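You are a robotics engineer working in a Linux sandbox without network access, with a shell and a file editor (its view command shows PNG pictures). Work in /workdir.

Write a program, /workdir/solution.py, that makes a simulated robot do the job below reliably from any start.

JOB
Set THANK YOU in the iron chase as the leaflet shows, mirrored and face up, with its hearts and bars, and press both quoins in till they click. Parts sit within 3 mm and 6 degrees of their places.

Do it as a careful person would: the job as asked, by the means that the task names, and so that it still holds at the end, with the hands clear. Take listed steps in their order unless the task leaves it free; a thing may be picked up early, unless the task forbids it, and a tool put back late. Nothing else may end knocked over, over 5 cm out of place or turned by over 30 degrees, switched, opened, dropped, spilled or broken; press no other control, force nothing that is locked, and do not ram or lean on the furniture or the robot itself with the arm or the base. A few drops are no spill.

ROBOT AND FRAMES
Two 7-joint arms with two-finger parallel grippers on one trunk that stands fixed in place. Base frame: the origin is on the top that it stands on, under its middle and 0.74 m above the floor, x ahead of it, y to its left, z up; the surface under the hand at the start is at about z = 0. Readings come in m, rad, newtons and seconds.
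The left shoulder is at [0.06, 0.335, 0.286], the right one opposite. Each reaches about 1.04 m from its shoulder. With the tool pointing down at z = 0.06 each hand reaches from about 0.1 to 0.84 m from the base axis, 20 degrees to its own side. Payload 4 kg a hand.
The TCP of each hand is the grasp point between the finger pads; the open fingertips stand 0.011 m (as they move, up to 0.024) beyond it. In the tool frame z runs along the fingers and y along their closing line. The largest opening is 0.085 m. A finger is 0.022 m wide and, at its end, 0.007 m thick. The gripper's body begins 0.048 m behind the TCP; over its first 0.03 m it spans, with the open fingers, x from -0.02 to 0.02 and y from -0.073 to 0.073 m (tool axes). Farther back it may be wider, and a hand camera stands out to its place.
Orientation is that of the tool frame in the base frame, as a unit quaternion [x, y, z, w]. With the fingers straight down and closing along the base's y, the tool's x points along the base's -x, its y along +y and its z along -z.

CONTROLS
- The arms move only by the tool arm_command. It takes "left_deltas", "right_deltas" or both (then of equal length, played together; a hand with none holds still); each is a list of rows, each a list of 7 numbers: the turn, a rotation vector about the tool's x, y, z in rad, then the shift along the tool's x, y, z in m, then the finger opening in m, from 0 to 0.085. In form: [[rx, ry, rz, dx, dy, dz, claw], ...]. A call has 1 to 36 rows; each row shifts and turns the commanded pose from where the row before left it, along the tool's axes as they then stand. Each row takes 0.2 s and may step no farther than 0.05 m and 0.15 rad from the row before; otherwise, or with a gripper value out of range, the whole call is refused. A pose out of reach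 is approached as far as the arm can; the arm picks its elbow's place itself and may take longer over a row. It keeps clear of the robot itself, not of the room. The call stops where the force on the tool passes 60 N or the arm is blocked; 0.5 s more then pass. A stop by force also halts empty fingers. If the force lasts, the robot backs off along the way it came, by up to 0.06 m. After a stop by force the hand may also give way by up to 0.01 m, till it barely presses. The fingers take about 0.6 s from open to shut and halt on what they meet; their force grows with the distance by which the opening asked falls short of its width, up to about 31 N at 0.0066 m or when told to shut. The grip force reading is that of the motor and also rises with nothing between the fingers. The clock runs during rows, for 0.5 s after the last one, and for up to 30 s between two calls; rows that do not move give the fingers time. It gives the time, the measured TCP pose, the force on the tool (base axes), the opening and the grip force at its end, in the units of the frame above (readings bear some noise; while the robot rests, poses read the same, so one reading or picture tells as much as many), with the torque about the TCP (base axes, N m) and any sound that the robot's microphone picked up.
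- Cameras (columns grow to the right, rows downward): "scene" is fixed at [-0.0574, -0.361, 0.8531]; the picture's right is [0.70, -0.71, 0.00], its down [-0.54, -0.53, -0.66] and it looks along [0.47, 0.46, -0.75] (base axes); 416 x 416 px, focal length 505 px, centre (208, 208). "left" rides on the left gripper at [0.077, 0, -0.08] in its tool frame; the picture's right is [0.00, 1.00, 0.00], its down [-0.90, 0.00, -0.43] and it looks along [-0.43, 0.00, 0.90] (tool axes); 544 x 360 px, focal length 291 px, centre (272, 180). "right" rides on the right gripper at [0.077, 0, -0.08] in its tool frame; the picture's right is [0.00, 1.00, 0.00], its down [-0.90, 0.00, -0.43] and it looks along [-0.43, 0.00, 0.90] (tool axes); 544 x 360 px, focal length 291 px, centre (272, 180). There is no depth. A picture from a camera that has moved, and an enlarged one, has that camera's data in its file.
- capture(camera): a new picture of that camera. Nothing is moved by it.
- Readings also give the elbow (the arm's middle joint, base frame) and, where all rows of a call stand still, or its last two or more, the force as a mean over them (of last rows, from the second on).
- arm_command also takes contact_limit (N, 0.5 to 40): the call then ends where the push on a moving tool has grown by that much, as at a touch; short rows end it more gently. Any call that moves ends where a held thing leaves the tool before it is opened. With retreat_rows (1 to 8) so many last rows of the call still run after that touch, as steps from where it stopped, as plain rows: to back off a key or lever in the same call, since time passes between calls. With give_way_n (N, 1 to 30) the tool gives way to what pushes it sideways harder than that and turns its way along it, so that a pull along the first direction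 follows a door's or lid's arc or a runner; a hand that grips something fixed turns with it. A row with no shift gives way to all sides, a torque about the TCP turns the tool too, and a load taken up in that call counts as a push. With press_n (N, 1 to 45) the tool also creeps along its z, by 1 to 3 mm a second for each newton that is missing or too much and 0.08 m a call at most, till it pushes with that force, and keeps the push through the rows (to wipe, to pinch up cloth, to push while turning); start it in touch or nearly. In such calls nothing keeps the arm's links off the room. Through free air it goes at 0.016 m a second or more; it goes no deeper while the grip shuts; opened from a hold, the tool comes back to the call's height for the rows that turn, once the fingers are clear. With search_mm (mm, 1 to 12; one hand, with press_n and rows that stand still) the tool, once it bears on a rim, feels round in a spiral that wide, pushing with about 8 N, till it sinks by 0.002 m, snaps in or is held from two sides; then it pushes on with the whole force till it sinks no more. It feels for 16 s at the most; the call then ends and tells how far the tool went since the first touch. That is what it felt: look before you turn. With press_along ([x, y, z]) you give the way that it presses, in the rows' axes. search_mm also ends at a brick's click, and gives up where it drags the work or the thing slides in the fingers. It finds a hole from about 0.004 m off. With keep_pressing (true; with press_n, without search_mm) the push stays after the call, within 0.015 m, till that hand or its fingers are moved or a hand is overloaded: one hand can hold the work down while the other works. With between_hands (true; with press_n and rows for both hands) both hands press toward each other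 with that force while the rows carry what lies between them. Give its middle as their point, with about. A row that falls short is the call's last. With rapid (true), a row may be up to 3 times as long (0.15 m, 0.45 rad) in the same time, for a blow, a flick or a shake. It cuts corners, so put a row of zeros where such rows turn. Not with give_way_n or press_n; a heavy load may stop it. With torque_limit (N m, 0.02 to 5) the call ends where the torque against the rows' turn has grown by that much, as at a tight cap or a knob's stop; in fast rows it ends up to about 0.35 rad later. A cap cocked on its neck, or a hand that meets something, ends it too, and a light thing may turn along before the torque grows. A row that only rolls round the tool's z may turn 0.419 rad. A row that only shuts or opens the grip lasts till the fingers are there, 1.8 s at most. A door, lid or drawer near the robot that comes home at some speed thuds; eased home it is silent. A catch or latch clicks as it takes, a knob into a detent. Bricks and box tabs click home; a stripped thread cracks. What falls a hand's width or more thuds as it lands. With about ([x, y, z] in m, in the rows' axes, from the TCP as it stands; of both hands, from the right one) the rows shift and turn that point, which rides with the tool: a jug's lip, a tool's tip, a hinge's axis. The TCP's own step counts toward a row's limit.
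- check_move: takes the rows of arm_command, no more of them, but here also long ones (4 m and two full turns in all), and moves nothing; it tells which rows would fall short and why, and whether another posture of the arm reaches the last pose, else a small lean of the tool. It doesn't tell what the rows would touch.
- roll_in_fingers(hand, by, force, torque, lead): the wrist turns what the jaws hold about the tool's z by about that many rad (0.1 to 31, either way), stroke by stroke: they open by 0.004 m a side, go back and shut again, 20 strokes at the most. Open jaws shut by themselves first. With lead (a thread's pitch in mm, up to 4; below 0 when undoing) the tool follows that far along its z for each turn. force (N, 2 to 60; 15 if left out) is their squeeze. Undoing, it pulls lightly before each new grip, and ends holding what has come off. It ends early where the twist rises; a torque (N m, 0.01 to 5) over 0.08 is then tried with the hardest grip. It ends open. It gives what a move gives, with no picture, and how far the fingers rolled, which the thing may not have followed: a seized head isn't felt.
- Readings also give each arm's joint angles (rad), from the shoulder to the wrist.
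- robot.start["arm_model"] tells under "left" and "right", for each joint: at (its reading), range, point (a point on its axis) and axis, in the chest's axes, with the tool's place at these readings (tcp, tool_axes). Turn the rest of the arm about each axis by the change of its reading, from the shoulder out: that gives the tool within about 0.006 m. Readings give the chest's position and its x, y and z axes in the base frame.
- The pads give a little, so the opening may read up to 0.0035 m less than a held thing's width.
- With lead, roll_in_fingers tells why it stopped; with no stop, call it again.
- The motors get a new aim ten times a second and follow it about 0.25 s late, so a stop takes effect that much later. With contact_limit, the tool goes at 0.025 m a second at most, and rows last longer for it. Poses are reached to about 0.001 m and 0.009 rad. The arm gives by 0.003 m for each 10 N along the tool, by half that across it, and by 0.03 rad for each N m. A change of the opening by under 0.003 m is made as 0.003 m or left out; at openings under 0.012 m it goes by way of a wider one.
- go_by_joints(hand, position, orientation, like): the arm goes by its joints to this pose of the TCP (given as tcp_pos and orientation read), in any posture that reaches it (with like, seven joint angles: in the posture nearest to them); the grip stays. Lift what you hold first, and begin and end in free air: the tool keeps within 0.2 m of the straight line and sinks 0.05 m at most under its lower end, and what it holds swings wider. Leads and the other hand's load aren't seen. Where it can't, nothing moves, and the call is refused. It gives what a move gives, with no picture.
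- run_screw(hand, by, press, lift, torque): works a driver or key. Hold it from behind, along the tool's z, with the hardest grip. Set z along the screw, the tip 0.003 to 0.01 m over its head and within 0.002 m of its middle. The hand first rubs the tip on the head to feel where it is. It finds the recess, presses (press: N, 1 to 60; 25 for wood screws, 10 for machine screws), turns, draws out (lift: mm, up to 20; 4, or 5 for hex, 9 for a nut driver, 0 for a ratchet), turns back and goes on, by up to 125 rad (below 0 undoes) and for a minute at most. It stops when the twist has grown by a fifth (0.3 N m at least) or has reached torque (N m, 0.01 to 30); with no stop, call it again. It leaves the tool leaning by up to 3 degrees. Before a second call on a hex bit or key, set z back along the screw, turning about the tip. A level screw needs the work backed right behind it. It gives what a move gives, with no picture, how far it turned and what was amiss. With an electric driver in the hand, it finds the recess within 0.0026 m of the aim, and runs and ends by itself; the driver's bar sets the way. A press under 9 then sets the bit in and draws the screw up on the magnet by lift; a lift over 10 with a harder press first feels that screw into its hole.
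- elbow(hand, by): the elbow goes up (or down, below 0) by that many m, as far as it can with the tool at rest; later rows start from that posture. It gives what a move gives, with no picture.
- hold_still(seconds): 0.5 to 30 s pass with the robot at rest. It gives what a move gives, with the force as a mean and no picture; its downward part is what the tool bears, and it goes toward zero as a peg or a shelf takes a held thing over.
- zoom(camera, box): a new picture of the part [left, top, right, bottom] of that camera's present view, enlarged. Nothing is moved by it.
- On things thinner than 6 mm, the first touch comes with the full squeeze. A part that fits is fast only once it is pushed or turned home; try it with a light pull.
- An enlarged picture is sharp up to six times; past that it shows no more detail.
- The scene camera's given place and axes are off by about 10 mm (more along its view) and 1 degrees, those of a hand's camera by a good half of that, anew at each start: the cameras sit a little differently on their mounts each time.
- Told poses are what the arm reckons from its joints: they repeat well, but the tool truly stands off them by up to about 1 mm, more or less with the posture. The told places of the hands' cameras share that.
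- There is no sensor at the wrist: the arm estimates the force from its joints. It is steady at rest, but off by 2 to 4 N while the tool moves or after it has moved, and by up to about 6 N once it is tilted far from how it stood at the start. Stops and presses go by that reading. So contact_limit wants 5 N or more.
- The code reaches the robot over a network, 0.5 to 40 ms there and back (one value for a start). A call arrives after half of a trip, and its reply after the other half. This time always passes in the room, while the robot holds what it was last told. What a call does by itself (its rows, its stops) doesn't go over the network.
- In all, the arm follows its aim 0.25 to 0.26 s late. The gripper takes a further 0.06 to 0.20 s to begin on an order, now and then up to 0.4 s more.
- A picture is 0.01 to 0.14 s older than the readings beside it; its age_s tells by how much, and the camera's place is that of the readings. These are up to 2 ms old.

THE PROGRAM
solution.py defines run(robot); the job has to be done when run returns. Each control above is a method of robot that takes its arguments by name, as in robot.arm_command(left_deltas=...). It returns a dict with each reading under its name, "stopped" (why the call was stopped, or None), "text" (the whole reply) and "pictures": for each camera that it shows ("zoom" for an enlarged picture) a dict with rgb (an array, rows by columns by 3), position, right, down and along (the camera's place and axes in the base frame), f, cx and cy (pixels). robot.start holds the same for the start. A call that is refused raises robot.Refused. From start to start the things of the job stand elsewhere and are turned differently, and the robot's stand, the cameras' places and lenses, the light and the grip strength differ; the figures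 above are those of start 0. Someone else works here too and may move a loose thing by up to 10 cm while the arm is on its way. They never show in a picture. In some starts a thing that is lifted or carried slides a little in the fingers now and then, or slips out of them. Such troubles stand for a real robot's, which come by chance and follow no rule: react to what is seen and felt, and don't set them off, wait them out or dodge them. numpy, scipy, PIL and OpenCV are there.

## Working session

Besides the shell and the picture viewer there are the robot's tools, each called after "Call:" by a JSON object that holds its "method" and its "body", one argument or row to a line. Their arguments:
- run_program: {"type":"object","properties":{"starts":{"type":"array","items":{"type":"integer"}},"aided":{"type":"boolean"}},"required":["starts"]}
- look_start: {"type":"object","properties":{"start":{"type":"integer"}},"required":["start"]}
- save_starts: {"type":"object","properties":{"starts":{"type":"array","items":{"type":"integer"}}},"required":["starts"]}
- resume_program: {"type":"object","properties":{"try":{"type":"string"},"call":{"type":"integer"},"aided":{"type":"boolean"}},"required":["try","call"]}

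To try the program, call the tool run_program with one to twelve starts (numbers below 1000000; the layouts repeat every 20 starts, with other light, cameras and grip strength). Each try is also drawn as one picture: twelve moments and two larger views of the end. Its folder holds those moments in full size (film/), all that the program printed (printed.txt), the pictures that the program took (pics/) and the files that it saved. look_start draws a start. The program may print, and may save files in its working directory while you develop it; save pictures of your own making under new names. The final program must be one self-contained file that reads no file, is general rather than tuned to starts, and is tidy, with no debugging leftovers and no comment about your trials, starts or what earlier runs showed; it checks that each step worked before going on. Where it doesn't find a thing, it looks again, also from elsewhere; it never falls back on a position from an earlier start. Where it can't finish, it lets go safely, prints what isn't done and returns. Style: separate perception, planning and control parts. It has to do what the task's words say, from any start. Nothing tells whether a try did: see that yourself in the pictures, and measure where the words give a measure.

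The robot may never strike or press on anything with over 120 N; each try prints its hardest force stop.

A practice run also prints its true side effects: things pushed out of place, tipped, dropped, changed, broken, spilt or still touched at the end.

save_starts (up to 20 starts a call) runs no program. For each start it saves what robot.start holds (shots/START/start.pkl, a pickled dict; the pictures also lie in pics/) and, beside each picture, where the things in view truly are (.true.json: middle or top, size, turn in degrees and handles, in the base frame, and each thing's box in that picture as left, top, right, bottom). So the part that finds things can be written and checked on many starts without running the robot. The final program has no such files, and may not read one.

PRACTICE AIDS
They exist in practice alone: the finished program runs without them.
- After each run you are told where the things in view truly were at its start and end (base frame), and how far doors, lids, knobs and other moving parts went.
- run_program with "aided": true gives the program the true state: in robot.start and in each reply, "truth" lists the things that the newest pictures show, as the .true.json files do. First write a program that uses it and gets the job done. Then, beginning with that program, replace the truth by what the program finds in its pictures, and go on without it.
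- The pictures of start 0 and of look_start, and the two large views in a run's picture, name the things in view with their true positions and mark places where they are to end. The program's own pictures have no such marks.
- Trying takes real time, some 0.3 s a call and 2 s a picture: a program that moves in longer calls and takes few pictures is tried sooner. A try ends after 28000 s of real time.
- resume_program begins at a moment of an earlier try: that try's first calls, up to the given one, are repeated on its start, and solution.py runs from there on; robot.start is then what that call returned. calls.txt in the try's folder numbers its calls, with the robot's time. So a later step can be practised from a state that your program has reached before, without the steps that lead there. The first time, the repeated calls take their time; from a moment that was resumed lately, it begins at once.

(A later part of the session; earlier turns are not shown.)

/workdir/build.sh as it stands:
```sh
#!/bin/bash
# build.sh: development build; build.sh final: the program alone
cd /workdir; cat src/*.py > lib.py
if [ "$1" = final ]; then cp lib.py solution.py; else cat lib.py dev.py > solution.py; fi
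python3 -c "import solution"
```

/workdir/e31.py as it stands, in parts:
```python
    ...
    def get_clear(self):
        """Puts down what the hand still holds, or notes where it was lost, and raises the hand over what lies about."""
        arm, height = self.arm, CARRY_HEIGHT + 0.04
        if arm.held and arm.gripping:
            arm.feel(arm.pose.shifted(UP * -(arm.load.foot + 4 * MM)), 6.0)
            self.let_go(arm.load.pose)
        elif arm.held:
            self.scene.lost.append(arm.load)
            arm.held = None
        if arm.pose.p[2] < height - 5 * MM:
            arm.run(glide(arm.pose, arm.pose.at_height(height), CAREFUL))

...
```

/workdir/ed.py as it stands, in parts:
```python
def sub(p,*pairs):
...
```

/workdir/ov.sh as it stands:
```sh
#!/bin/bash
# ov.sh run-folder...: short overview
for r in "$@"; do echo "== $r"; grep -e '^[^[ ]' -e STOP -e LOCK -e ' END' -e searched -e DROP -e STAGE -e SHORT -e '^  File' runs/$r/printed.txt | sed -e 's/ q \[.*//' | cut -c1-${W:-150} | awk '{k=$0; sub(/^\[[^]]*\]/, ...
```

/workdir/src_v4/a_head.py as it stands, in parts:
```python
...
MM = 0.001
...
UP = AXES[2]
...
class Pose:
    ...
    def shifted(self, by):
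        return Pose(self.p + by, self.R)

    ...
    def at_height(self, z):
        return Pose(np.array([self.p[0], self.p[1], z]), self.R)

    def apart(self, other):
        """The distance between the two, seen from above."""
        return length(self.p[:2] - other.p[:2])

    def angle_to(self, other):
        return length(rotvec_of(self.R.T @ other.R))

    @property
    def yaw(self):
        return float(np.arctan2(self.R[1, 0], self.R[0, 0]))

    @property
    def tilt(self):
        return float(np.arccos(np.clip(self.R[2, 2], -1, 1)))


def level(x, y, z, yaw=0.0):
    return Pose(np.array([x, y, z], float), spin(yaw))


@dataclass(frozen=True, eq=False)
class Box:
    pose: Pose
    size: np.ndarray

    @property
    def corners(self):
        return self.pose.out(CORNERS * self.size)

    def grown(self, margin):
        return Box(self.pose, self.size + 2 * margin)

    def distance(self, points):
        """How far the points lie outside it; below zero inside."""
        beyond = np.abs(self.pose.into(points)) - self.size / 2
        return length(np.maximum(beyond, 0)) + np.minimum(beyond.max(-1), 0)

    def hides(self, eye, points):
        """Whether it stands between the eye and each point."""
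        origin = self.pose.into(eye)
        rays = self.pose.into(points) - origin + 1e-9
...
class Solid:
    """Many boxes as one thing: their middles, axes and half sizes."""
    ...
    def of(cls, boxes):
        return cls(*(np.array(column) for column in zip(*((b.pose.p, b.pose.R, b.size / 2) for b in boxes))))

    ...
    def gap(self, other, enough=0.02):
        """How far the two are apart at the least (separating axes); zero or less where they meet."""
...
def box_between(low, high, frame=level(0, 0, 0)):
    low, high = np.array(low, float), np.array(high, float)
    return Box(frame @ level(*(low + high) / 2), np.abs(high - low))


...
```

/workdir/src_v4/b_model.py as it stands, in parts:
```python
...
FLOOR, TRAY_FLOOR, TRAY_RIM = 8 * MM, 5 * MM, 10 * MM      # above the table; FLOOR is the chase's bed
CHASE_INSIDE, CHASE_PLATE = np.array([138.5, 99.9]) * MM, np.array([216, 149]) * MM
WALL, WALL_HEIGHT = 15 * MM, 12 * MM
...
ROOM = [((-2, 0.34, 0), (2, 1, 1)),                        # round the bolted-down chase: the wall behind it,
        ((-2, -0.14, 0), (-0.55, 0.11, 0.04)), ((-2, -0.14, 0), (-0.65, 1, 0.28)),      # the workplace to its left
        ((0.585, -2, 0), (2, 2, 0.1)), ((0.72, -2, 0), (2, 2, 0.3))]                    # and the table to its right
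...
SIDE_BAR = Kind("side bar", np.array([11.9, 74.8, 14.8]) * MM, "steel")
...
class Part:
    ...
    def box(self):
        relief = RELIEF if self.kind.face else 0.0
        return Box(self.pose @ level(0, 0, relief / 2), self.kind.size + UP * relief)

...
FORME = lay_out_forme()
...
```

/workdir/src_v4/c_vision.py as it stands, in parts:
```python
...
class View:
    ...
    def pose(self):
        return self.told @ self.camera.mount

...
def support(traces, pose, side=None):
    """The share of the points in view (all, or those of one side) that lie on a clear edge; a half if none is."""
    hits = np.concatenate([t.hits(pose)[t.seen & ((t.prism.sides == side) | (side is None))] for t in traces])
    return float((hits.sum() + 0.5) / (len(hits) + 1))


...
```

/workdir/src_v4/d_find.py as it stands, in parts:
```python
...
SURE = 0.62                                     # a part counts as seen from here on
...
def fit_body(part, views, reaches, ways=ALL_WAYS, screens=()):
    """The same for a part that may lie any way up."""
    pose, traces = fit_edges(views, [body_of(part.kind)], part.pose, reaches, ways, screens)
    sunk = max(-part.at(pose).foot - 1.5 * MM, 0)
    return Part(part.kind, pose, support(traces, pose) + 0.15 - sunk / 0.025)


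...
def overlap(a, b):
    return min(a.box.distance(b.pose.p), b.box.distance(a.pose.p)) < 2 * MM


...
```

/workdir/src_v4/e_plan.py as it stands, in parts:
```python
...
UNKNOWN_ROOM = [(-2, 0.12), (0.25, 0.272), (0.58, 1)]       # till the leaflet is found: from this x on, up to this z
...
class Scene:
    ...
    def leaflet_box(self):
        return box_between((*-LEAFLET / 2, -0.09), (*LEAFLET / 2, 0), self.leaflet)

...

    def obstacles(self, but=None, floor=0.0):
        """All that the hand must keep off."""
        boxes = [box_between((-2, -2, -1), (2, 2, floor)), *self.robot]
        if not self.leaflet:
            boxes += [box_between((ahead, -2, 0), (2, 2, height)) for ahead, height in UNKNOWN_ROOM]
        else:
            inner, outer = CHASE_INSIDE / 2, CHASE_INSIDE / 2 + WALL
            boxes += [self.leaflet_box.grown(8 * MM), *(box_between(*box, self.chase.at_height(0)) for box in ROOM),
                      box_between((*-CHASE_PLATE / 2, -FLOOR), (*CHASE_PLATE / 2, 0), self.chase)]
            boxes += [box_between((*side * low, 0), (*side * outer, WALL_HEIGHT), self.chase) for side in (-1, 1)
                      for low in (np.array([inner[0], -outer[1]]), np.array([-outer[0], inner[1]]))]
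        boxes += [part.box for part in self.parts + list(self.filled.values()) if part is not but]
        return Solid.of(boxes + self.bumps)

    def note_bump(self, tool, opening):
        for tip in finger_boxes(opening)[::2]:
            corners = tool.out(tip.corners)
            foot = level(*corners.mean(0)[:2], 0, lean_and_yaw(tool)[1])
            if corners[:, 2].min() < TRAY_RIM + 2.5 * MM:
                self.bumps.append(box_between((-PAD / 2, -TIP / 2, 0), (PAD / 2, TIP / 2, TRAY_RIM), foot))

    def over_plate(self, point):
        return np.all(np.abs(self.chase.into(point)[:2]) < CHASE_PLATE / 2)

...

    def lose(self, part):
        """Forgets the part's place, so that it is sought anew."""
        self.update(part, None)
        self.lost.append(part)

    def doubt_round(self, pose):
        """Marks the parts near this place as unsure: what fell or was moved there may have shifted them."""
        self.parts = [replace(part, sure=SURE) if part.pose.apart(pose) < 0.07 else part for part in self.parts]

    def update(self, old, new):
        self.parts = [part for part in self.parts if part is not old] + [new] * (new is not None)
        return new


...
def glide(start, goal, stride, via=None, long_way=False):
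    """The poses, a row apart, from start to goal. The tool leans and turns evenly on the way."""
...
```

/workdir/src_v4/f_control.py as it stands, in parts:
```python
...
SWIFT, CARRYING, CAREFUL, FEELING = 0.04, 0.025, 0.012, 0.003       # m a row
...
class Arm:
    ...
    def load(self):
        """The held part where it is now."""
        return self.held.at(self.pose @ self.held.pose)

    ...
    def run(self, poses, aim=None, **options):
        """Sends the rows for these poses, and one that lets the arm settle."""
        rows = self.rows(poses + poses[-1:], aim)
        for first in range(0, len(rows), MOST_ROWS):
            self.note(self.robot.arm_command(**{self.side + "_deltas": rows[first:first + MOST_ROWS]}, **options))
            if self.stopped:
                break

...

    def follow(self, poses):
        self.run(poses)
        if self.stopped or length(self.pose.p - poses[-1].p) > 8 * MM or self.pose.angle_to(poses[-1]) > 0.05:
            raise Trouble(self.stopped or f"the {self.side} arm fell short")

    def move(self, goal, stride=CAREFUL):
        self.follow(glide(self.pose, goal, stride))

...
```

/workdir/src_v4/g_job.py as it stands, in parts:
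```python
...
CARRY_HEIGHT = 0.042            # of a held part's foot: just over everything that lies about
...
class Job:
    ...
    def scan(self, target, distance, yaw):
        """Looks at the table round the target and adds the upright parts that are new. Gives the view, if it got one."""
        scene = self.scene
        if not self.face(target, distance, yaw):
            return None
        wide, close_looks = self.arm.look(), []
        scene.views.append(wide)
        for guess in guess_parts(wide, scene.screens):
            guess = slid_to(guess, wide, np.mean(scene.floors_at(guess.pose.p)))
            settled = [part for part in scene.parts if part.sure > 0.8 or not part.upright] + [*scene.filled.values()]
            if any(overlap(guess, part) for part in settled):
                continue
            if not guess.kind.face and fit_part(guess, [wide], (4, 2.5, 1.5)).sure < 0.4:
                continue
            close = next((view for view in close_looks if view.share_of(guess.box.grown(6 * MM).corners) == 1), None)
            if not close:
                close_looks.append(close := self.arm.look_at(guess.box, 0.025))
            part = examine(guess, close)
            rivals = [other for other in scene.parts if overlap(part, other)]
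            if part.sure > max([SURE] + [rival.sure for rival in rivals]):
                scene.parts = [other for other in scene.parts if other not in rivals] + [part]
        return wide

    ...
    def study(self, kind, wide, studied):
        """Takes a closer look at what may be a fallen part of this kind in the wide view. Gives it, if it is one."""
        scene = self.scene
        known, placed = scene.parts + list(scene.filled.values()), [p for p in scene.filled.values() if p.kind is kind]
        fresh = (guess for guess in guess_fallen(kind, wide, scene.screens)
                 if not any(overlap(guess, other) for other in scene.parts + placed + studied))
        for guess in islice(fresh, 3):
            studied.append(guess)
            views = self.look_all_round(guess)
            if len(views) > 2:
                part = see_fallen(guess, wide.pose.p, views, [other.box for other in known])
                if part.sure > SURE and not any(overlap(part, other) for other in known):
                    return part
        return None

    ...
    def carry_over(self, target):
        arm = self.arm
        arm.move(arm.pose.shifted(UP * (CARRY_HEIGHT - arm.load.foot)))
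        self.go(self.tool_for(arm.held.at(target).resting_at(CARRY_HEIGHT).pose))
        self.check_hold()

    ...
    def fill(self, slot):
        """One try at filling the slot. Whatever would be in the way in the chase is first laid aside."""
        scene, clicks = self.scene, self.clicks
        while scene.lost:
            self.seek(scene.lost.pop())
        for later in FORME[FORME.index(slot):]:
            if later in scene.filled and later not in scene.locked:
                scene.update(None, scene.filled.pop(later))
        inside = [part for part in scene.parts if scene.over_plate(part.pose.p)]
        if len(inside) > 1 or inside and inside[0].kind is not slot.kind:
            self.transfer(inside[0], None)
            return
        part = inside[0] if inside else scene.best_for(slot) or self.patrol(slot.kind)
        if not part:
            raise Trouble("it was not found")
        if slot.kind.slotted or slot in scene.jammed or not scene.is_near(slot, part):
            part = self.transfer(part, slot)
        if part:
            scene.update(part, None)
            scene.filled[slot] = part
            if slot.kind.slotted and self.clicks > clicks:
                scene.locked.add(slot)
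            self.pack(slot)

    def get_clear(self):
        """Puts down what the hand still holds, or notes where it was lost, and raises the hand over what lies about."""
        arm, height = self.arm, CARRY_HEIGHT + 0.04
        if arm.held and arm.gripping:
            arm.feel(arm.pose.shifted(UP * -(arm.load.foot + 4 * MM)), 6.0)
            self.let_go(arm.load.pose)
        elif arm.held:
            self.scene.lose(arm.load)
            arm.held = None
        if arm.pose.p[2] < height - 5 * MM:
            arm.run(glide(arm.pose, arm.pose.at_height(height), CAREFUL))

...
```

```bash
cd /workdir && cat ed.py && cat > e32.py <<'EOF'
from ed import sub
sub('e',
('    def obstacles(self, but=None, floor=0.0):','    def note_bump'),
'''    @property
    def iron(self):
        """The chase's plate and walls."""
        inner, outer = CHASE_INSIDE / 2, CHASE_INSIDE / 2 + WALL
        walls = [box_between((*side * low, 0), (*side * outer, WALL_HEIGHT), self.chase) for side in (-1, 1)
                 for low in (np.array([inner[0], -outer[1]]), np.array([-outer[0], inner[1]]))]
        return [box_between((*-CHASE_PLATE / 2, -FLOOR), (*CHASE_PLATE / 2, 0), self.chase), *walls]

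    @property
    def known(self):
        return self.parts + list(self.filled.values())

    def obstacles(self, but=None, floor=0.0):
        """All that the hand must keep off."""
        boxes = [box_between((-2, -2, -1), (2, 2, floor)), *self.robot, *self.bumps]
        if self.leaflet:
            boxes += [self.leaflet_box.grown(8 * MM), *self.iron]
            boxes += [box_between(low, high, self.chase.at_height(0)) for low, high in ROOM]
        else:
            boxes += [box_between((ahead, -2, 0), (2, 2, height)) for ahead, height in UNKNOWN_ROOM]
        return Solid.of(boxes + [part.box for part in self.known if part is not but])

    def admits(self, part):
        """Whether a part could lie so: not within the chase's iron, and on the ground or against something."""
        return (Solid.of([part.box.grown(-2.5 * MM)]).gap(Solid.of(self.iron)) > 0
                and (part.foot < TRAY_RIM + 3 * MM or Solid.of([part.box]).gap(self.obstacles()) < 3 * MM))

    def needs(self, part):
        """Whether the forme would lack one of its kind without this part."""
        others = [other for other in self.known if other.kind is part.kind and other is not part and other.sure > 0.7]
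        return len(others) < sum(slot.kind is part.kind for slot in FORME)

''',
('    def lose(self, part):','    def doubt_round'),
'''    def lose(self, part):
        """Forgets the part's place. It is sought anew, unless all of its kind are known to be elsewhere."""
        self.update(part, None)
        if self.needs(part):
            self.lost.append(part)

''')
sub('g',
'''            if part.sure > max([SURE] + [rival.sure for rival in rivals]):''',
'''            if part.sure > max([SURE] + [rival.sure for rival in rivals]) and scene.admits(part):''',
'''        known, placed = scene.parts + list(scene.filled.values()), [p for p in scene.filled.values() if p.kind is kind]
''','''        placed = [part for part in scene.filled.values() if part.kind is kind]
''',
'''[other.box for other in known])
                if part.sure > SURE and not any(overlap(part, other) for other in known):''',
'''[other.box for other in scene.known])
                if part.sure > SURE and scene.admits(part) and not any(overlap(part, other) for other in scene.known):''',
'''if scene.over_plate(part.pose.p)]''','''if scene.over_plate(part.pose.p) and scene.needs(part)]''',
'''            self.scene.lose(arm.load)
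''','''            self.scene.lost.append(arm.load)
''',
'''        arm.move(arm.pose.shifted(UP * (CARRY_HEIGHT - arm.load.foot)))
''','''        arm.move(arm.pose.shifted(UP * (CARRY_HEIGHT - arm.load.foot)), contact_limit=20.0)
''')
sub('f',
'''    def follow(self, poses):
        self.run(poses)''','''    def follow(self, poses, **options):
        self.run(poses, **options)''',
'''    def move(self, goal, stride=CAREFUL):
        self.follow(glide(self.pose, goal, stride))''','''    def move(self, goal, stride=CAREFUL, **options):
        self.follow(glide(self.pose, goal, stride), **options)''')
sub('d',
'''    """The same for a part that may lie any way up."""''',
'''    """The same for a part that may lie any way up. Many straight edges pass for a plain steel bar's."""''',
'''support(traces, pose) + 0.15 - sunk / 0.025''','''support(traces, pose) + 0.15 * (part.kind is not SIDE_BAR) - sunk / 0.025''')
EOF
python e32.py && ./build.sh && python -c "import solution" && echo ok
```

```text
def sub(p,*pairs):
    p=p if '/' in p or p.endswith('.py') else __import__('glob').glob(f'/workdir/src/{p}_*.py')[0]
    s=open(p).read()
    for a,b in zip(pairs[::2],pairs[1::2]):
        if isinstance(a,tuple):
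            i=s.index(a[0]);j=s.index(a[1],i) if a[1] else len(s);s=s[:i]+b+s[j:];continue
        assert s.count(a)==1,(p,a,s.count(a))
        s=s.replace(a,b)
    open(p,'w').write(s)
ok
```

Call:
{"method": "run_program", "body": {
  "starts": [14,20,21,22,23,24,25,26],
  "aided": true
}}

```text
start 14: the program ran to its end; ended at 823 s after 626 calls; force stops 0; side effects: none; picture: runs/030_start14/film.png
truly, at the start (base frame, m): letter k block middle [0.567, 0.168, 0.012], turned 134.0 degrees; letter n block middle [0.475, 0.24, 0.017], turned -55.0 degrees; letter a block middle [0.174, 0.094, 0.012], turned -86.0 degrees; letter h block middle [0.48, 0.284, 0.017], turned -67.0 degrees; letter t block middle [0.221, 0.204, 0.012], turned -140.0 degrees; heart block middle [0.461, 0.355, 0.012], turned 63.0 degrees; letter u block middle [0.291, -0.058, 0.012], turned -37.0 degrees; letter o block middle [0.594, 0.234, 0.012], turned 175.0 degrees; letter y block middle [0.46, 0.126, 0.017], turned -102.0 degrees; heart block middle [0.504, 0.028, 0.012], turned -69.0 degrees; long bar middle [0.136, -0.229, 0.008], turned -104.0 degrees; long bar middle [0.488, -0.42, 0.013], turned 117.0 degrees; side bar middle [0.235, -0.099, 0.008], turned 117.0 degrees; short steel quoin middle [0.272, -0.002, 0.01], turned -2.0 degrees; long brass quoin middle [0.356, -0.365, 0.015], turned 94.0 degrees; type forme leaflet middle [0.639, -0.08, 0.133], turned -90.0 degrees
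truly, at the end (base frame, m): letter k block middle [0.435, -0.02, 0.02], turned -90.0 degrees; letter n block middle [0.435, -0.041, 0.02], turned -90.0 degrees; letter a block middle [0.435, -0.062, 0.02], turned -90.0 degrees; letter h block middle [0.435, -0.083, 0.02], turned -90.0 degrees; letter t block middle [0.435, -0.103, 0.02], turned -90.0 degrees; heart block middle [0.398, -0.103, 0.02], turned -90.0 degrees; letter u block middle [0.398, -0.039, 0.02], turned -90.0 degrees; letter o block middle [0.398, -0.06, 0.02], turned 90.0 degrees; letter y block middle [0.398, -0.083, 0.02], turned -90.0 degrees; heart block middle [0.398, -0.02, 0.02], turned -90.0 degrees; long bar middle [0.416, -0.061, 0.016], turned 90.0 degrees; long bar middle [0.379, -0.061, 0.016], turned 90.0 degrees; side bar middle [0.41, -0.118, 0.016], turned -180.0 degrees; short steel quoin middle [0.41, -0.137, 0.018], turned -90.0 degrees; long brass quoin middle [0.36, -0.062, 0.018], turned -90.0 degrees; bar tray middle [0.407, -0.359, 0.005], turned -89.0 degrees
                                                                                                                                                                                                                                                                                                                                                                                                                                                                                                                                                                                                                                                                                                                                                                                                                                                                                                                                                                                                                                                                                                                                                                                                                                                                                                                                                                         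                                                                                                                                                                                                                                                                                                                                                                                                                                                                                                                                                                                                                                                                                                                                                                                                                                                                                                                                                                                                                                                                                                                                                                                                                         .

start 20: the program ran to its end; ended at 894 s after 640 calls; force stops 0; side effects: none; picture: runs/030_start20/film.png
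truly, at the start (base frame, m): letter k block middle [0.455, 0.075, 0.012], turned -35.0 degrees; letter n block middle [0.318, 0.433, 0.012], turned 124.0 degrees; letter a block middle [0.446, -0.037, 0.012], turned 50.0 degrees; letter h block middle [0.351, 0.126, 0.017], turned 91.0 degrees; letter t block middle [0.47, 0.215, 0.012], turned 147.0 degrees; heart block middle [0.183, 0.274, 0.012], turned -122.0 degrees; letter u block middle [0.454, 0.018, 0.012], turned -24.0 degrees; letter o block middle [0.205, -0.084, 0.012], turned -106.0 degrees; letter y block middle [0.112, 0.167, 0.012], turned 28.0 degrees; heart block middle [0.604, 0.325, 0.012], turned 32.0 degrees; long bar middle [0.413, -0.239, 0.013], turned -89.0 degrees; long bar middle [0.188, 0.004, 0.008], turned 69.0 degrees; side bar middle [0.264, -0.33, 0.013], turned -87.0 degrees; short steel quoin middle [0.162, -0.248, 0.01], turned 49.0 degrees; long brass quoin middle [0.308, -0.193, 0.015], turned -26.0 degrees; type forme leaflet middle [0.586, -0.031, 0.133], turned -89.0 degrees
truly, at the end (base frame, m): letter k block middle [0.385, 0.029, 0.02], turned -90.0 degrees; letter n block middle [0.385, 0.009, 0.02], turned 90.0 degrees; letter a block middle [0.385, -0.012, 0.02], turned -90.0 degrees; letter h block middle [0.385, -0.034, 0.02], turned -90.0 degrees; letter t block middle [0.385, -0.053, 0.02], turned -90.0 degrees; heart block middle [0.348, 0.03, 0.02], turned -90.0 degrees; letter u block middle [0.348, 0.011, 0.02], turned -90.0 degrees; letter o block middle [0.348, -0.011, 0.02], turned -90.0 degrees; letter y block middle [0.348, -0.033, 0.02], turned -90.0 degrees; heart block middle [0.348, -0.053, 0.02], turned -90.0 degrees; long bar middle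 [0.329, -0.011, 0.016], turned -90.0 degrees; long bar middle [0.366, -0.011, 0.016], turned 90.0 degrees; side bar middle [0.36, -0.068, 0.016], turned -180.0 degrees; short steel quoin middle [0.36, -0.087, 0.018], turned -90.0 degrees; long brass quoin middle [0.31, -0.012, 0.018], turned -90.0 degrees; cross screw middle [0.398, 0.541, 0.014], turned -90.0 degrees
                                                                                                                                                                                                                                                                                                                                                                                                                                                                                                                                                                                                                                                                                                                                                                                                                                                                                                                                                                                                                                                                                                                                                                                                                                                                                                                                                                                                                                                                                                                                                                                                                                                                                                                                                                                                                                                                                                                                                                                                                                                                                                            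                                                                                                                                                                                                                                                                                                                                                                                                                                                                                      .

start 21: the program ran to its end; ended at 861 s after 629 calls; force stops 0; side effects: none; picture: runs/030_start21/film.png
truly, at the start (base frame, m): letter k block middle [0.37, 0.351, 0.017], turned 173.0 degrees; letter n block middle [0.251, 0.149, 0.017], turned 57.0 degrees; letter a block middle [0.435, 0.434, 0.012], turned -24.0 degrees; letter h block middle [0.264, 0.275, 0.017], turned 45.0 degrees; letter t block middle [0.123, 0.275, 0.012], turned 51.0 degrees; heart block middle [0.421, 0.291, 0.017], turned -108.0 degrees; letter u block middle [0.266, 0.202, 0.017], turned 8.0 degrees; letter o block middle [0.51, 0.342, 0.012], turned -130.0 degrees; letter y block middle [0.142, 0.167, 0.012], turned -105.0 degrees; heart block middle [0.308, 0.436, 0.012], turned 66.0 degrees; long bar middle [0.38, -0.413, 0.013], turned 1.0 degrees; long bar middle [0.133, -0.161, 0.008], turned 91.0 degrees; side bar middle [0.449, -0.129, 0.008], turned -115.0 degrees; short steel quoin middle [0.319, -0.256, 0.015], turned -179.0 degrees; long brass quoin middle [0.162, 0.047, 0.01], turned -32.0 degrees; cross screw middle [0.398, 0.541, 0.014], turned -90.0 degrees
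truly, at the end (base frame, m): letter k block middle [0.385, 0.029, 0.02], turned -90.0 degrees; letter n block middle [0.385, 0.009, 0.02], turned 90.0 degrees; letter a block middle [0.385, -0.012, 0.02], turned -90.0 degrees; letter h block middle [0.385, -0.034, 0.02], turned -90.0 degrees; letter t block middle [0.385, -0.053, 0.02], turned -90.0 degrees; heart block middle [0.348, 0.03, 0.02], turned -90.0 degrees; letter u block middle [0.348, 0.011, 0.02], turned -90.0 degrees; letter o block middle [0.348, -0.011, 0.02], turned -90.0 degrees; letter y block middle [0.348, -0.033, 0.02], turned -90.0 degrees; heart block middle [0.348, -0.053, 0.02], turned -90.0 degrees; long bar middle [0.329, -0.011, 0.016], turned -90.0 degrees; long bar middle [0.366, -0.011, 0.016], turned -90.0 degrees; side bar middle [0.36, -0.068, 0.016], turned -180.0 degrees; short steel quoin middle [0.36, -0.087, 0.018], turned -90.0 degrees; long brass quoin middle [0.31, -0.012, 0.018], turned 90.0 degrees; axle nut middle [0.338, 0.541, 0.012], turned -90.0 degrees
                                                                                                                                                                                                                                                                                                                                                                                                                                                                                                                                                                                                                                                                                                                                                                                                                                                                                                                                                                                                                                                                                                                                                                                                                                                                                                                                                                           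                                                                                                                                                                                                                                                                                                                                                                                                                                                                                                                                                                                                                                                                                                                                                                                                                                                                                                                                                                                                                                                                                                                                                                                                                       .

start 22: the program ran to its end; ended at 849 s after 630 calls; force stops 0; side effects: none; picture: runs/030_start22/film.png
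truly, at the start (base frame, m): letter k block middle [0.559, 0.377, 0.012], turned 27.0 degrees; letter n block middle [0.434, 0.498, 0.012], turned -129.0 degrees; letter a block middle [0.192, 0.369, 0.012], turned 17.0 degrees; letter h block middle [0.291, 0.015, 0.012], turned -83.0 degrees; letter t block middle [0.327, 0.143, 0.012], turned -124.0 degrees; heart block middle [0.186, 0.166, 0.012], turned 93.0 degrees; letter u block middle [0.529, 0.331, 0.012], turned 9.0 degrees; letter o block middle [0.55, 0.485, 0.012], turned -170.0 degrees; letter y block middle [0.506, 0.059, 0.012], turned -122.0 degrees; heart block middle [0.172, 0.276, 0.012], turned -150.0 degrees; long bar middle [0.252, -0.08, 0.008], turned -30.0 degrees; long bar middle [0.377, -0.209, 0.013], turned -175.0 degrees; side bar middle [0.446, -0.327, 0.013], turned -21.0 degrees; short steel quoin middle [0.158, -0.125, 0.01], turned -65.0 degrees; long brass quoin middle [0.227, 0.045, 0.01], turned 87.0 degrees; type forme leaflet middle [0.644, -0.026, 0.133], turned -92.0 degrees
truly, at the end (base frame, m): letter k block middle [0.435, 0.079, 0.02], turned -90.0 degrees; letter n block middle [0.435, 0.059, 0.02], turned 90.0 degrees; letter a block middle [0.435, 0.038, 0.02], turned -90.0 degrees; letter h block middle [0.435, 0.016, 0.02], turned -90.0 degrees; letter t block middle [0.435, -0.003, 0.02], turned -90.0 degrees; heart block middle [0.398, 0.08, 0.02], turned -90.0 degrees; letter u block middle [0.398, 0.061, 0.02], turned -90.0 degrees; letter o block middle [0.398, 0.039, 0.02], turned 90.0 degrees; letter y block middle [0.398, 0.017, 0.02], turned -90.0 degrees; heart block middle [0.398, -0.003, 0.02], turned -90.0 degrees; long bar middle [0.416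, 0.039, 0.016], turned 90.0 degrees; long bar middle [0.379, 0.039, 0.016], turned -90.0 degrees; side bar middle [0.41, -0.019, 0.016], turned 0.0 degrees; short steel quoin middle [0.41, -0.037, 0.018], turned -90.0 degrees; long brass quoin middle [0.36, 0.038, 0.018], turned 90.0 degrees; letter r block middle [0.388, 0.317, 0.017], turned -94.0 degrees
                                                                                                                                                                                                                                                                                                                                                                                                                                                                                                                                                                                                                                                                                                                                                                                                                                                                                                                                                                                                                                                                                                                                                                                                                                                                                                                                                                                                                                                                                                                                                                                                                                                                                                                                                                                                                                                                                                                                                                                                                                                                                                                       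                                                                                                                                                                                                                                                                                                                                                                                                                                                                           .

start 23: the program ran to its end; ended at 878 s after 638 calls; force stops 0; side effects: none; picture: runs/030_start23/film.png
truly, at the start (base frame, m): letter k block middle [0.414, 0.139, 0.017], turned -123.0 degrees; letter n block middle [0.246, 0.149, 0.017], turned -30.0 degrees; letter a block middle [0.448, 0.445, 0.012], turned 50.0 degrees; letter h block middle [0.347, 0.322, 0.017], turned 129.0 degrees; letter t block middle [0.173, 0.063, 0.012], turned -54.0 degrees; heart block middle [0.074, 0.243, 0.012], turned -177.0 degrees; letter u block middle [0.398, 0.281, 0.017], turned -158.0 degrees; letter o block middle [0.55, 0.34, 0.012], turned -140.0 degrees; letter y block middle [0.343, 0.091, 0.012], turned 85.0 degrees; heart block middle [0.107, 0.047, 0.012], turned 37.0 degrees; long bar middle [0.416, -0.164, 0.008], turned -9.0 degrees; long bar middle [0.293, -0.36, 0.013], turned -157.0 degrees; side bar middle [0.414, -0.288, 0.013], turned -103.0 degrees; short steel quoin middle [0.164, -0.209, 0.01], turned -155.0 degrees; long brass quoin middle [0.205, -0.056, 0.01], turned 125.0 degrees; letter e block middle [0.406, 0.24, 0.017], turned -86.0 degrees
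truly, at the end (base frame, m): letter k block middle [0.385, 0.03, 0.02], turned -90.0 degrees; letter n block middle [0.385, 0.009, 0.02], turned -90.0 degrees; letter a block middle [0.385, -0.012, 0.02], turned -90.0 degrees; letter h block middle [0.385, -0.033, 0.02], turned -90.0 degrees; letter t block middle [0.385, -0.053, 0.02], turned -90.0 degrees; heart block middle [0.348, -0.052, 0.02], turned -90.0 degrees; letter u block middle [0.348, 0.011, 0.02], turned -90.0 degrees; letter o block middle [0.348, -0.01, 0.02], turned -90.0 degrees; letter y block middle [0.348, -0.032, 0.02], turned -90.0 degrees; heart block middle [0.348, 0.03, 0.02], turned -90.0 degrees; long bar middle [0.366, -0.011, 0.016], turned -90.0 degrees; long bar middle [0.329, -0.011, 0.016], turned 90.0 degrees; side bar middle [0.36, -0.068, 0.016], turned 0.0 degrees; short steel quoin middle [0.36, -0.087, 0.018], turned -90.0 degrees; long brass quoin middle [0.31, -0.012, 0.018], turned 90.0 degrees; axle nut middle [0.338, 0.541, 0.012], turned -90.0 degrees
                                                                                                                                                                                                                                                                                                                                                                                                                                                                                                                                                                                                                                                                                                                                                                                                                                                                                                                                                                                                                                                                                                                                                                                                                                                                                                                                                                                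                                                                                                                                                                                                                                                                                                                                                                                                                                                                                                                                                                                                                                                                                                                                                                                                                                                                                                                                                                                                                                                                                                                                                                                                                  .

start 24: the program ran to its end; ended at 983 s after 728 calls; force stops 0; side effects: none; picture: runs/030_start24/film.png
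truly, at the start (base frame, m): letter k block middle [0.618, 0.304, 0.012], turned 106.0 degrees; letter n block middle [0.217, 0.229, 0.012], turned -85.0 degrees; letter h block middle [0.224, 0.068, 0.012], turned 159.0 degrees; letter t block middle [0.503, 0.089, 0.012], turned -16.0 degrees; heart block middle [0.569, 0.479, 0.012], turned 8.0 degrees; letter u block middle [0.575, 0.277, 0.012], turned -178.0 degrees; letter o block middle [0.365, 0.357, 0.017], turned -58.0 degrees; letter y block middle [0.247, 0.124, 0.012], turned 72.0 degrees; long bar middle [0.399, -0.191, 0.013], turned -122.0 degrees; long bar middle [0.282, -0.068, 0.008], turned 110.0 degrees; side bar middle [0.218, -0.388, 0.008], turned -74.0 degrees; short steel quoin middle [0.476, -0.281, 0.015], turned -78.0 degrees; long brass quoin middle [0.399, -0.426, 0.01], turned 152.0 degrees; letter e block middle [0.456, 0.29, 0.017], turned -86.0 degrees; letter r block middle [0.388, 0.317, 0.017], turned -94.0 degrees; wood type tray middle [0.388, 0.29, 0.005], turned -90.0 degrees
truly, at the end (base frame, m): letter k block middle [0.435, 0.079, 0.02], turned -90.0 degrees; letter n block middle [0.435, 0.059, 0.02], turned -90.0 degrees; letter a block middle [0.435, 0.038, 0.02], turned -90.0 degrees; letter h block middle [0.435, 0.016, 0.02], turned -90.0 degrees; letter t block middle [0.435, -0.003, 0.02], turned -90.0 degrees; heart block middle [0.398, -0.003, 0.02], turned -90.0 degrees; letter u block middle [0.398, 0.061, 0.02], turned -90.0 degrees; letter o block middle [0.398, 0.039, 0.02], turned -90.0 degrees; letter y block middle [0.398, 0.017, 0.02], turned -90.0 degrees; heart block middle [0.398, 0.08, 0.02], turned -90.0 degrees; long bar middle [0.379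, 0.039, 0.016], turned -90.0 degrees; long bar middle [0.416, 0.039, 0.016], turned -90.0 degrees; side bar middle [0.41, -0.018, 0.016], turned 0.0 degrees; short steel quoin middle [0.41, -0.037, 0.018], turned -90.0 degrees; long brass quoin middle [0.36, 0.038, 0.018], turned -90.0 degrees; letter r block middle [0.388, 0.317, 0.017], turned -94.0 degrees
                                                                                                                                                                                                                                                                                                                                                                                                                                                                                                                                                                                                                                                                                                                                                                                                                                                                                                                                                                                                                                                                                                                                                                                                                                                                                                                                                                                                                                                                                                                                                                                                                                                                                                                                                                                                                                                                                                                                                                                                                                                                                                                     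                                                                                                                                                                                                                                                                                                                                                                                                                                                                             .

start 25: the program ran to its end; ended at 820 s after 616 calls; force stops 0; side effects: none; picture: runs/030_start25/film.png
truly, at the start (base frame, m): letter n block middle [0.349, 0.147, 0.017], turned -5.0 degrees; letter h block middle [0.471, 0.149, 0.017], turned -126.0 degrees; letter t block middle [0.239, 0.095, 0.012], turned -52.0 degrees; heart block middle [0.495, -0.103, 0.012], turned 59.0 degrees; letter u block middle [0.637, 0.241, 0.012], turned 55.0 degrees; letter o block middle [0.239, -0.037, 0.012], turned 63.0 degrees; letter y block middle [0.446, 0.451, 0.012], turned -75.0 degrees; heart block middle [0.524, 0.247, 0.012], turned -94.0 degrees; long bar middle [0.198, -0.131, 0.008], turned 157.0 degrees; long bar middle [0.381, -0.34, 0.013], turned 129.0 degrees; side bar middle [0.403, -0.262, 0.013], turned -53.0 degrees; short steel quoin middle [0.297, -0.048, 0.01], turned -169.0 degrees; long brass quoin middle [0.262, 0.026, 0.01], turned 43.0 degrees; letter e block middle [0.456, 0.24, 0.017], turned -86.0 degrees; letter r block middle [0.388, 0.267, 0.017], turned -94.0 degrees; type forme leaflet middle [0.639, -0.03, 0.133], turned -90.0 degrees
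truly, at the end (base frame, m): letter k block middle [0.435, 0.03, 0.02], turned -90.0 degrees; letter n block middle [0.435, 0.009, 0.02], turned -90.0 degrees; letter a block middle [0.435, -0.012, 0.02], turned -90.0 degrees; letter h block middle [0.435, -0.033, 0.02], turned -90.0 degrees; letter t block middle [0.435, -0.053, 0.02], turned -90.0 degrees; heart block middle [0.398, 0.03, 0.02], turned -90.0 degrees; letter u block middle [0.398, 0.011, 0.02], turned -90.0 degrees; letter o block middle [0.398, -0.01, 0.02], turned 90.0 degrees; letter y block middle [0.398, -0.032, 0.02], turned -90.0 degrees; heart block middle [0.398, -0.052, 0.02], turned -90.0 degrees; long bar middle [0.416, -0.011, 0.016], turned 90.0 degrees; long bar middle [0.379, -0.011, 0.016], turned 90.0 degrees; side bar middle [0.41, -0.068, 0.016], turned 0.0 degrees; short steel quoin middle [0.41, -0.087, 0.018], turned 89.0 degrees; long brass quoin middle [0.36, -0.012, 0.018], turned 90.0 degrees; axle nut middle [0.388, 0.541, 0.012], turned -90.0 degrees
                                                                                                                                                                                                                                                                                                                                                                                                                                                                                                                                                                                                                                                                                                                                                                                                                                                                                                                                                                                                                                                                                                                                                                                                                                                                                                                                                                                   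                                                                                                                                                                                                                                                                                                                                                                                                                                                                                                                                                                                                                                                                                                                                                                                                                                                                                                                                                                                                                                                                                                                                                                                                               .

start 26: the program ran to its end; ended at 903 s after 642 calls; force stops 0; side effects: none; picture: runs/030_start26/film.png
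truly, at the start (base frame, m): letter k block middle [0.294, 0.07, 0.012], turned -104.0 degrees; letter n block middle [0.285, -0.05, 0.012], turned -130.0 degrees; letter a block middle [0.566, 0.215, 0.012], turned 12.0 degrees; letter h block middle [0.432, 0.41, 0.012], turned -86.0 degrees; letter t block middle [0.493, -0.047, 0.012], turned 12.0 degrees; heart block middle [0.534, 0.385, 0.012], turned -42.0 degrees; letter u block middle [0.439, 0.202, 0.017], turned 119.0 degrees; letter o block middle [0.199, 0.065, 0.012], turned -33.0 degrees; letter y block middle [0.289, 0.023, 0.012], turned -120.0 degrees; heart block middle [0.332, 0.208, 0.017], turned -41.0 degrees; long bar middle [0.329, -0.479, 0.008], turned -39.0 degrees; long bar middle [0.339, -0.244, 0.013], turned 34.0 degrees; side bar middle [0.453, -0.371, 0.013], turned -8.0 degrees; short steel quoin middle [0.207, -0.093, 0.01], turned -125.0 degrees; long brass quoin middle [0.15, -0.336, 0.01], turned 138.0 degrees; letter r block middle [0.388, 0.267, 0.017], turned -94.0 degrees
truly, at the end (base frame, m): letter k block middle [0.435, 0.029, 0.02], turned -90.0 degrees; letter n block middle [0.435, 0.009, 0.02], turned -90.0 degrees; letter a block middle [0.435, -0.012, 0.02], turned -90.0 degrees; letter h block middle [0.435, -0.034, 0.02], turned -90.0 degrees; letter t block middle [0.435, -0.053, 0.02], turned -90.0 degrees; heart block middle [0.398, -0.053, 0.02], turned -90.0 degrees; letter u block middle [0.398, 0.01, 0.02], turned -90.0 degrees; letter o block middle [0.398, -0.011, 0.02], turned -90.0 degrees; letter y block middle [0.398, -0.033, 0.02], turned -90.0 degrees; heart block middle [0.398, 0.03, 0.02], turned -90.0 degrees; long bar middle [0.379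, -0.012, 0.016], turned -90.0 degrees; long bar middle [0.416, -0.012, 0.016], turned -90.0 degrees; side bar middle [0.41, -0.068, 0.016], turned 0.0 degrees; short steel quoin middle [0.41, -0.087, 0.018], turned -90.0 degrees; long brass quoin middle [0.36, -0.012, 0.018], turned -90.0 degrees; axle nut middle [0.388, 0.541, 0.012], turned -90.0 degrees
                                                                                                                                                                                                                                                                                                                                                                                                                                                                                                                                                                                                                                                                                                                                                                                                                                                                                                                                                                                                                                                                                                                                                                                                                                                                                                                                                                                                                                                                                                                                                                                                                                                                                                                                                                                                                                                                                                                                                                                                                                                                                                                        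                                                                                                                                                                                                                                                                                                                                                                                                                                                                          .
```

```bash
cd /workdir && ./ov.sh $(ls runs | grep ^030) | grep -v LOCK; grep -h stock runs/030*/printed.txt | cut -c1-330
```

```text
== 030_start14
fill H: the grip missed
[238 276s] searched H H 0.89 [405. 259.  13.]
The forme is set and both quoins have clicked.
[626 823s] END cpu 86
== 030_start20
fill long bar: the grip missed
[504 686s] searched long bar long bar 0.83 [ 372. -316.   13.]
fill side bar: it is not where it was
[551 763s] searched side bar side bar 0.95 [ 263. -328.   10.]
The forme is set and both quoins have clicked.
[640 894s] END cpu 94
== 030_start21
fill K: it is not where it was
[122 134s] searched K K 0.90 [316. 313.  13.]
[258 321s]   plan left STAGE [330.  180.   10.6] c13.0 lean 40
[264 331s]   plan left STAGE [330.  180.   10.6] c12.9 lean 40
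The forme is set and both quoins have clicked.
[629 861s] END cpu 83
== 030_start22
fill long bar: the fingers met something on their way down
[536 726s] STOP stopped in row 11 (right hand): the held thing left the tool; the commanded pose is now th
fill side bar: stopped in row 11 (right hand): the held thing left the tool; the commanded pose is now the measured one
[543 730s] searched side bar side bar 0.95 [ 424. -161.   10.]
The forme is set and both quoins have clicked.
[630 849s] END cpu 84
== 030_start23
[466 625s] searched heart heart 0.94 [ 74. 244.  13.]
[467 625s]   plan left STAGE [180.  120.   10.6] c14.1 lean 40
The forme is set and both quoins have clicked.
[638 878s] END cpu 99
== 030_start24
fill N: it is not where it was
[158 189s] searched N N 0.90 [190. 168.  13.]
fill long bar: the fingers met something on their way down
[344 452s] SHORT time: 451.5 left_tcp_pos: [0.4303, 0.4295, 0.3307] left_orientation: [-0.707, 0.708, 0.001, 0.001] left_contact_force: [-0.4, -0.1, -
fill heart: the right arm fell short
[353 458s] SHORT time: 457.9 left_tcp_pos: [0.4303, 0.4295, 0.3307] left_orientation: [-0.707, 0.708, 0.001, 0.001] left_contact_force: [-0.2, -0.1, -
fill heart: the right arm fell short
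[388 508s]   plan left STAGE [450.  210.   10.6] c11.8 lean 10
[394 516s]   plan left STAGE [450.  210.   10.6] c11.0 lean 10
[591 796s]   plan left STAGE [ 330.  -210.     7.4] c12.2 lean 10
fill side bar: it is not where it was
[623 844s] searched side bar side bar 0.83 [ 331. -211.   10.]
[688 934s] STOP stopped in row 3 (right hand): the held thing left the tool; the commanded pose is now the
fill steel quoin: stopped in row 3 (right hand): the held thing left the tool; the commanded pose is now the measured one
[694 938s] searched steel quoin steel quoin 0.91 [ 478. -281.   12.]
The forme is set and both quoins have clicked.
[728 983s] END cpu 110
== 030_start25
[349 445s]   plan left STAGE [420.  180.   10.6] c11.9 lean 20
[355 459s]   plan left STAGE [420.  180.   10.6] c11.8 lean 20
The forme is set and both quoins have clicked.
[616 820s] END cpu 97
== 030_start26
[177 208s]   plan left STAGE [ 450.  -210.    10.6] c11.3 lean 10
[183 222s]   plan left STAGE [ 450.  -210.    10.6] c11.1 lean 10
[306 406s] STOP stopped in row 8 (left hand): the held thing left the tool; the commanded pose is now the 
fill long bar: stopped in row 8 (left hand): the held thing left the tool; the commanded pose is now the measured one
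[324 430s] searched long bar long bar 0.92 [ 344. -158.   15.]
The forme is set and both quoins have clicked.
[642 903s] END cpu 106
[120 114s] stock 18 A 0.89; E 0.95; H 0.93; K 0.89; N 0.91; O 0.89; R 0.95; S 0.87; T 0.92; U 0.96; Y 0.82; brass quoin 0.95; heart 0.82; heart 0.95; long bar 0.95; long bar 0.92; side bar 0.91; steel quoin 0.97
[108 122s] stock 17 A 0.88; E 0.91; H 0.94; K 0.87; N 0.89; O 0.90; S 0.92; T 0.94; U 0.95; Y 0.95; brass quoin 0.89; heart 0.92; heart 0.89; long bar 0.97; long bar 0.88; side bar 0.96; steel quoin 0.96
[110 120s] stock 17 A 0.92; E 0.97; H 0.94; K 0.93; N 0.94; O 0.92; S 0.93; T 0.95; U 0.97; Y 0.93; brass quoin 0.97; heart 0.89; heart 0.93; long bar 0.98; long bar 0.93; side bar 0.96; steel quoin 0.97
[111 115s] stock 18 A 0.96; E 0.92; H 0.89; K 0.91; N 0.91; O 0.85; R 0.95; S 0.90; T 0.97; U 0.80; Y 0.97; brass quoin 0.97; heart 0.90; heart 0.88; long bar 0.87; long bar 0.97; side bar 0.88; steel quoin 0.96
[108 120s] stock 16 A 0.95; E 0.96; H 0.97; K 0.91; N 0.93; O 0.92; S 0.92; T 0.90; U 0.93; Y 0.97; brass quoin 0.97; heart 0.91; long bar 0.97; long bar 0.89; side bar 0.97; steel quoin 0.97
[111 114s] stock 18 A 0.96; E 0.93; H 0.99; K 0.89; N 0.86; O 0.92; R 0.95; S 0.92; T 0.96; U 0.82; Y 0.98; brass quoin 0.96; heart 0.92; heart 0.94; long bar 0.91; long bar 0.95; side bar 0.91; steel quoin 0.91
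[114 113s] stock 18 A 0.94; E 0.97; H 0.92; K 0.95; N 0.88; O 0.93; R 0.96; S 0.87; T 0.92; U 0.95; Y 0.90; brass quoin 0.97; heart 0.92; heart 0.93; long bar 0.96; long bar 0.88; side bar 0.96; steel quoin 0.94
[111 117s] stock 17 A 0.87; E 0.90; H 0.81; K 0.97; N 0.90; O 0.94; S 0.90; T 0.80; U 0.86; Y 0.98; brass quoin 0.97; heart 0.89; heart 0.86; long bar 0.96; long bar 0.94; side bar 0.86; steel quoin 0.97
```

```bash
cd /workdir && grep -n -B12 -A8 "fell short" runs/030_start24/printed.txt | cut -c1-220 | head -60; sed -n 338,356p runs/030_start24/calls.txt | cut -c1-200
```

```text
85-[317 412s]   held 0.57 moved [ 0.   1.3 -0. ] 0.0 err [ 0.1 -0.3 -0.3] 0.2 tilt 1
86-[319 415s]     feel 4.1 [-1.1 -0.1  3.9] F [ 0.  -0.2  0.3]
87-[324 429s]     feel 0.9 [-0.9  0.3 -0.1] F [-0.3 -1.   0.3]
88-[325 431s]     feel 1.5 [ 0.4 -1.4 -0.2] F [-0.4 -3.5  0.4]
89-[329 437s]     feel 0.4 [ 0.2  0.2 -0.3] F [-1.5 -0.2  0.3]
90-[330 439s]     feel 3.3 [-3.3 -0.2 -0.3] F [-3.4 -0.3 -0.5]
91-[332 441s]     push long bar
92-[335 442s]   chase 6 long bar least 0.94 worst 0.6 err [ 2.1 -0.3 -0.6] 0.0 tilt 0
93-[336 442s]   plan right final c1.4 lean 0 q [ 0.3  0.9 -0.7  1.2  0.3  1.4  2.2]
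94-[341 449s]   locate heart 0.91 [176. 284.  11.] err [ 0.4  0.  -0.3] -0.3 tilt 0
95-[342 449s]   plan right final c1.3 lean 0 q [ 1.3  1.  -0.1  1.1  0.1  1.1 -0.2]
96-[344 452s] SHORT time: 451.5 left_tcp_pos: [0.4303, 0.4295, 0.3307] left_orientation: [-0.707, 0.708, 0.001, 0.001] left_contact_force: [-0.4, -0.1, -0.9] left_torque: [-0.19, -
97:fill heart: the right arm fell short
98-[346 452s]   plan right final c2.8 lean 0 q [ 1.3  1.  -0.1  1.1  0.1  1.1 -0.1]
99-[350 455s]   locate heart 0.90 [177. 284.  11.] err [ 0.7  0.3 -0.3] -0.3 tilt 0
100-[351 455s]   plan right final c2.8 lean 0 q [ 1.3  1.  -0.1  1.1  0.1  1.1 -0.2]
101-[353 458s] SHORT time: 457.9 left_tcp_pos: [0.4303, 0.4295, 0.3307] left_orientation: [-0.707, 0.708, 0.001, 0.001] left_contact_force: [-0.2, -0.1, -0.7] left_torque: [-0.19, -
102:fill heart: the right arm fell short
103-[355 460s]   plan right final c2.8 lean 20 q [ 1.4  1.   0.1  1.1 -0.1  1.1 -0. ]
104-[359 463s]   locate heart 0.88 [176. 284.  11.] err [ 0.4 -0.2 -0.3] -0.3 tilt 0
105-[360 463s]   plan right final c2.8 lean 20 q [ 1.5  0.7  0.1  1.6 -0.1  0.5 -0. ]
106-[363 468s]     feel 0.7 [-0.1  0.3  0.6] F [-1.5  0.5 -0.1]
107-[364 470s]     took heart -0.2
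108-[367 475s]   held 0.77 moved [-0.2 -0.3 -0. ] 0.0 err [-0.2 -0.8 -0.2] -0.3 tilt 0
109-[369 479s]     feel 4.0 [-0.1 -0.7  3.9] F [0.  0.  0.6]
110-[374 486s]     feel 0.8 [-0.1 -0.8 -0. ] F [-0.9 -0.8  0.4]
338 447.9 s arm_command
339 447.9 s zoom
340 449.1 s arm_command
341 449.1 s zoom
342 449.7 s check_move
343 450.6 s arm_command
344 451.5 s arm_command
345 452.4 s arm_command
346 452.8 s check_move
347 453.9 s arm_command
348 454.0 s zoom
349 455.1 s arm_command
350 455.1 s zoom
351 455.8 s check_move
352 456.8 s arm_command
353 457.9 s arm_command
354 459.7 s arm_command
355 460.3 s check_move
356 461.6 s arm_command
```

```bash
cd /workdir && grep -B3 -A8 "side bar: it is not" runs/030_start2[04]/printed.txt | cut -c1-220; grep -h "locate side bar" runs/0{25,26,27,28,29,30}*/printed.txt | grep -v NOTHING | cut -c1-100 | sort -k6 -n | head -20
```

```text
runs/030_start20/printed.txt-[537 739s]   chase 12 long bar least 0.84 worst 0.4 err [-0.2  2.4 -0.6] -0.0 tilt 0
runs/030_start20/printed.txt-[539 742s]   plan left final c2.2 lean 0 q [ 0.4  0.2  0.8  1.6 -0.1  1.4  2. ]
runs/030_start20/printed.txt-[544 750s]   locate side bar 0.32 [ 257. -329.   12.] err [-6.6  1.4 -0.6] 0.3 tilt 0
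runs/030_start20/printed.txt:fill side bar: it is not where it was
runs/030_start20/printed.txt-[551 763s] searched side bar side bar 0.95 [ 263. -328.   10.]
runs/030_start20/printed.txt-[553 770s]   plan left final c2.4 lean 0 q [ 0.3  0.2  0.8  1.6 -0.1  1.4  2. ]
runs/030_start20/printed.txt-[557 777s]   locate side bar 0.83 [ 265. -329.   12.] err [ 0.8  1.1 -0.6] 0.7 tilt 0
runs/030_start20/printed.txt-[558 777s]   plan left final c1.7 lean 0 q [ 1.4  1.2  0.6  0.7 -0.5  1.4 -1.1]
runs/030_start20/printed.txt-[561 782s]     feel 0.5 [ 0.1  0.4 -0.1] F [-0.5  0.4  0.6]
runs/030_start20/printed.txt-[562 784s]     took side bar 0.0
runs/030_start20/printed.txt-[565 789s]   held 1.00 moved [-0.7 -0.3 -0. ] 0.0 err [-1.4  0.2  0.3] 0.0 tilt 0
runs/030_start20/printed.txt-[567 793s]     feel 4.9 [ 0.1 -0.7  4.9] F [0.3 0.6 1.2]
--
runs/030_start24/printed.txt-[607 820s]     feel 8.8 [ 0.2 -0.7  8.8] F [-1.2  0.1  2.5]
runs/030_start24/printed.txt-[611 824s]   plan left final c1.1 lean 0 q [ 0.9  0.8 -0.3  1.4  0.2  0.8  0.4]
runs/030_start24/printed.txt-[616 831s]   locate side bar 0.38 [ 325. -211.   12.] err [-5.  -0.9 -0.6] -0.1 tilt 0
runs/030_start24/printed.txt:fill side bar: it is not where it was
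runs/030_start24/printed.txt-[623 844s] searched side bar side bar 0.83 [ 331. -211.   10.]
runs/030_start24/printed.txt-[624 844s]   plan right final c1.1 lean 0 q [ 0.9  0.5  0.1  2.   0.3  1.  -2.6]
runs/030_start24/printed.txt-[628 851s]   locate side bar 0.81 [ 331. -211.   12.] err [ 1.3 -0.6 -0.6] 0.1 tilt 0
runs/030_start24/printed.txt-[629 851s]   plan right final c1.1 lean 0 q [ 0.1  0.5 -0.4  2.3  0.4  0.5 -0.9]
runs/030_start24/printed.txt-[632 857s]     feel 0.5 [ 0.2 -0.5 -0.1] F [-1.1  0.3  0.7]
runs/030_start24/printed.txt-[633 858s]     took side bar 0.0
runs/030_start24/printed.txt-[636 864s]   held 0.91 moved [ 0.3  0.5 -0. ] 0.0 err [-0.1  0.7  2.4] -0.5 tilt 0
runs/030_start24/printed.txt-[638 867s]     feel 6.4 [0.  0.2 6.4] F [-0.8  0.6  0.8]
[544 750s]   locate side bar 0.32 [ 257. -329.   12.] err [-6.6  1.4 -0.6] 0.3 tilt 0
[616 831s]   locate side bar 0.38 [ 325. -211.   12.] err [-5.  -0.9 -0.6] -0.1 tilt 0
[1112 1651s]   locate side bar 0.58 [ 355. -256.   41.] 
[1097 1597s]   locate side bar 0.77 [ 180. -239.    7.] err [-1.5  0.3 -0.6] 0.1 tilt 0
[628 851s]   locate side bar 0.81 [ 331. -211.   12.] err [ 1.3 -0.6 -0.6] 0.1 tilt 0
[529 691s]   locate side bar 0.82 [ 201. -203.    7.] err [-1.   1.9 -0.6] 0.1 tilt 0
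[557 777s]   locate side bar 0.83 [ 265. -329.   12.] err [ 0.8  1.1 -0.6] 0.7 tilt 0
[516 688s]   locate side bar 0.88 [ 469. -291.   12.] err [-1.7 -0.  -0.6] 0.1 tilt 0
[1078 1569s]   locate side bar 0.90 [ 178. -240.    6.] err [-2.1  0.5 -0.2] 1.0 tilt 90
[556 765s]   locate side bar 0.90 [ 413. -288.   12.] err [-1.4 -0.3 -0.6] -0.7 tilt 0
[1078 1599s]   locate side bar 0.91 [ 143. -217.    7.] 
[558 780s]   locate side bar 0.91 [ 454. -372.   12.] err [ 0.8 -0.9 -0.6] -0.1 tilt 0
[655 904s]   locate side bar 0.92 [ 437. -248.    7.] err [-0.2  1.6 -0.6] 0.3 tilt 0
[529 714s]   locate side bar 0.93 [ 448. -326.   12.] err [ 1.9  0.6 -0.6] -0.1 tilt 0
[544 713s]   locate side bar 0.93 [234. -98.   7.] err [-0.7  0.8 -0.6] 0.7 tilt 0
[548 735s]   locate side bar 0.93 [ 423. -160.   12.] err [ 1.5  0.4 -0.6] 0.2 tilt 0
[560 787s]   locate side bar 0.93 [ 143. -217.    7.] err [ 1.4  1.  -0.6] 0.4 tilt 0
[596 803s]   locate side bar 0.94 [ 220. -389.    7.] err [ 1.6 -1.2 -0.6] 0.1 tilt 0
[1020 1474s]   locate side bar 0.95 [ 513. -412.    7.] err [-1.2 -0.2 -0.6] -0.4 tilt 0
[508 683s]   locate side bar 0.95 [ 208. -488.    7.] err [-1.4 -2.2 -0.6] -0.3 tilt 0
```

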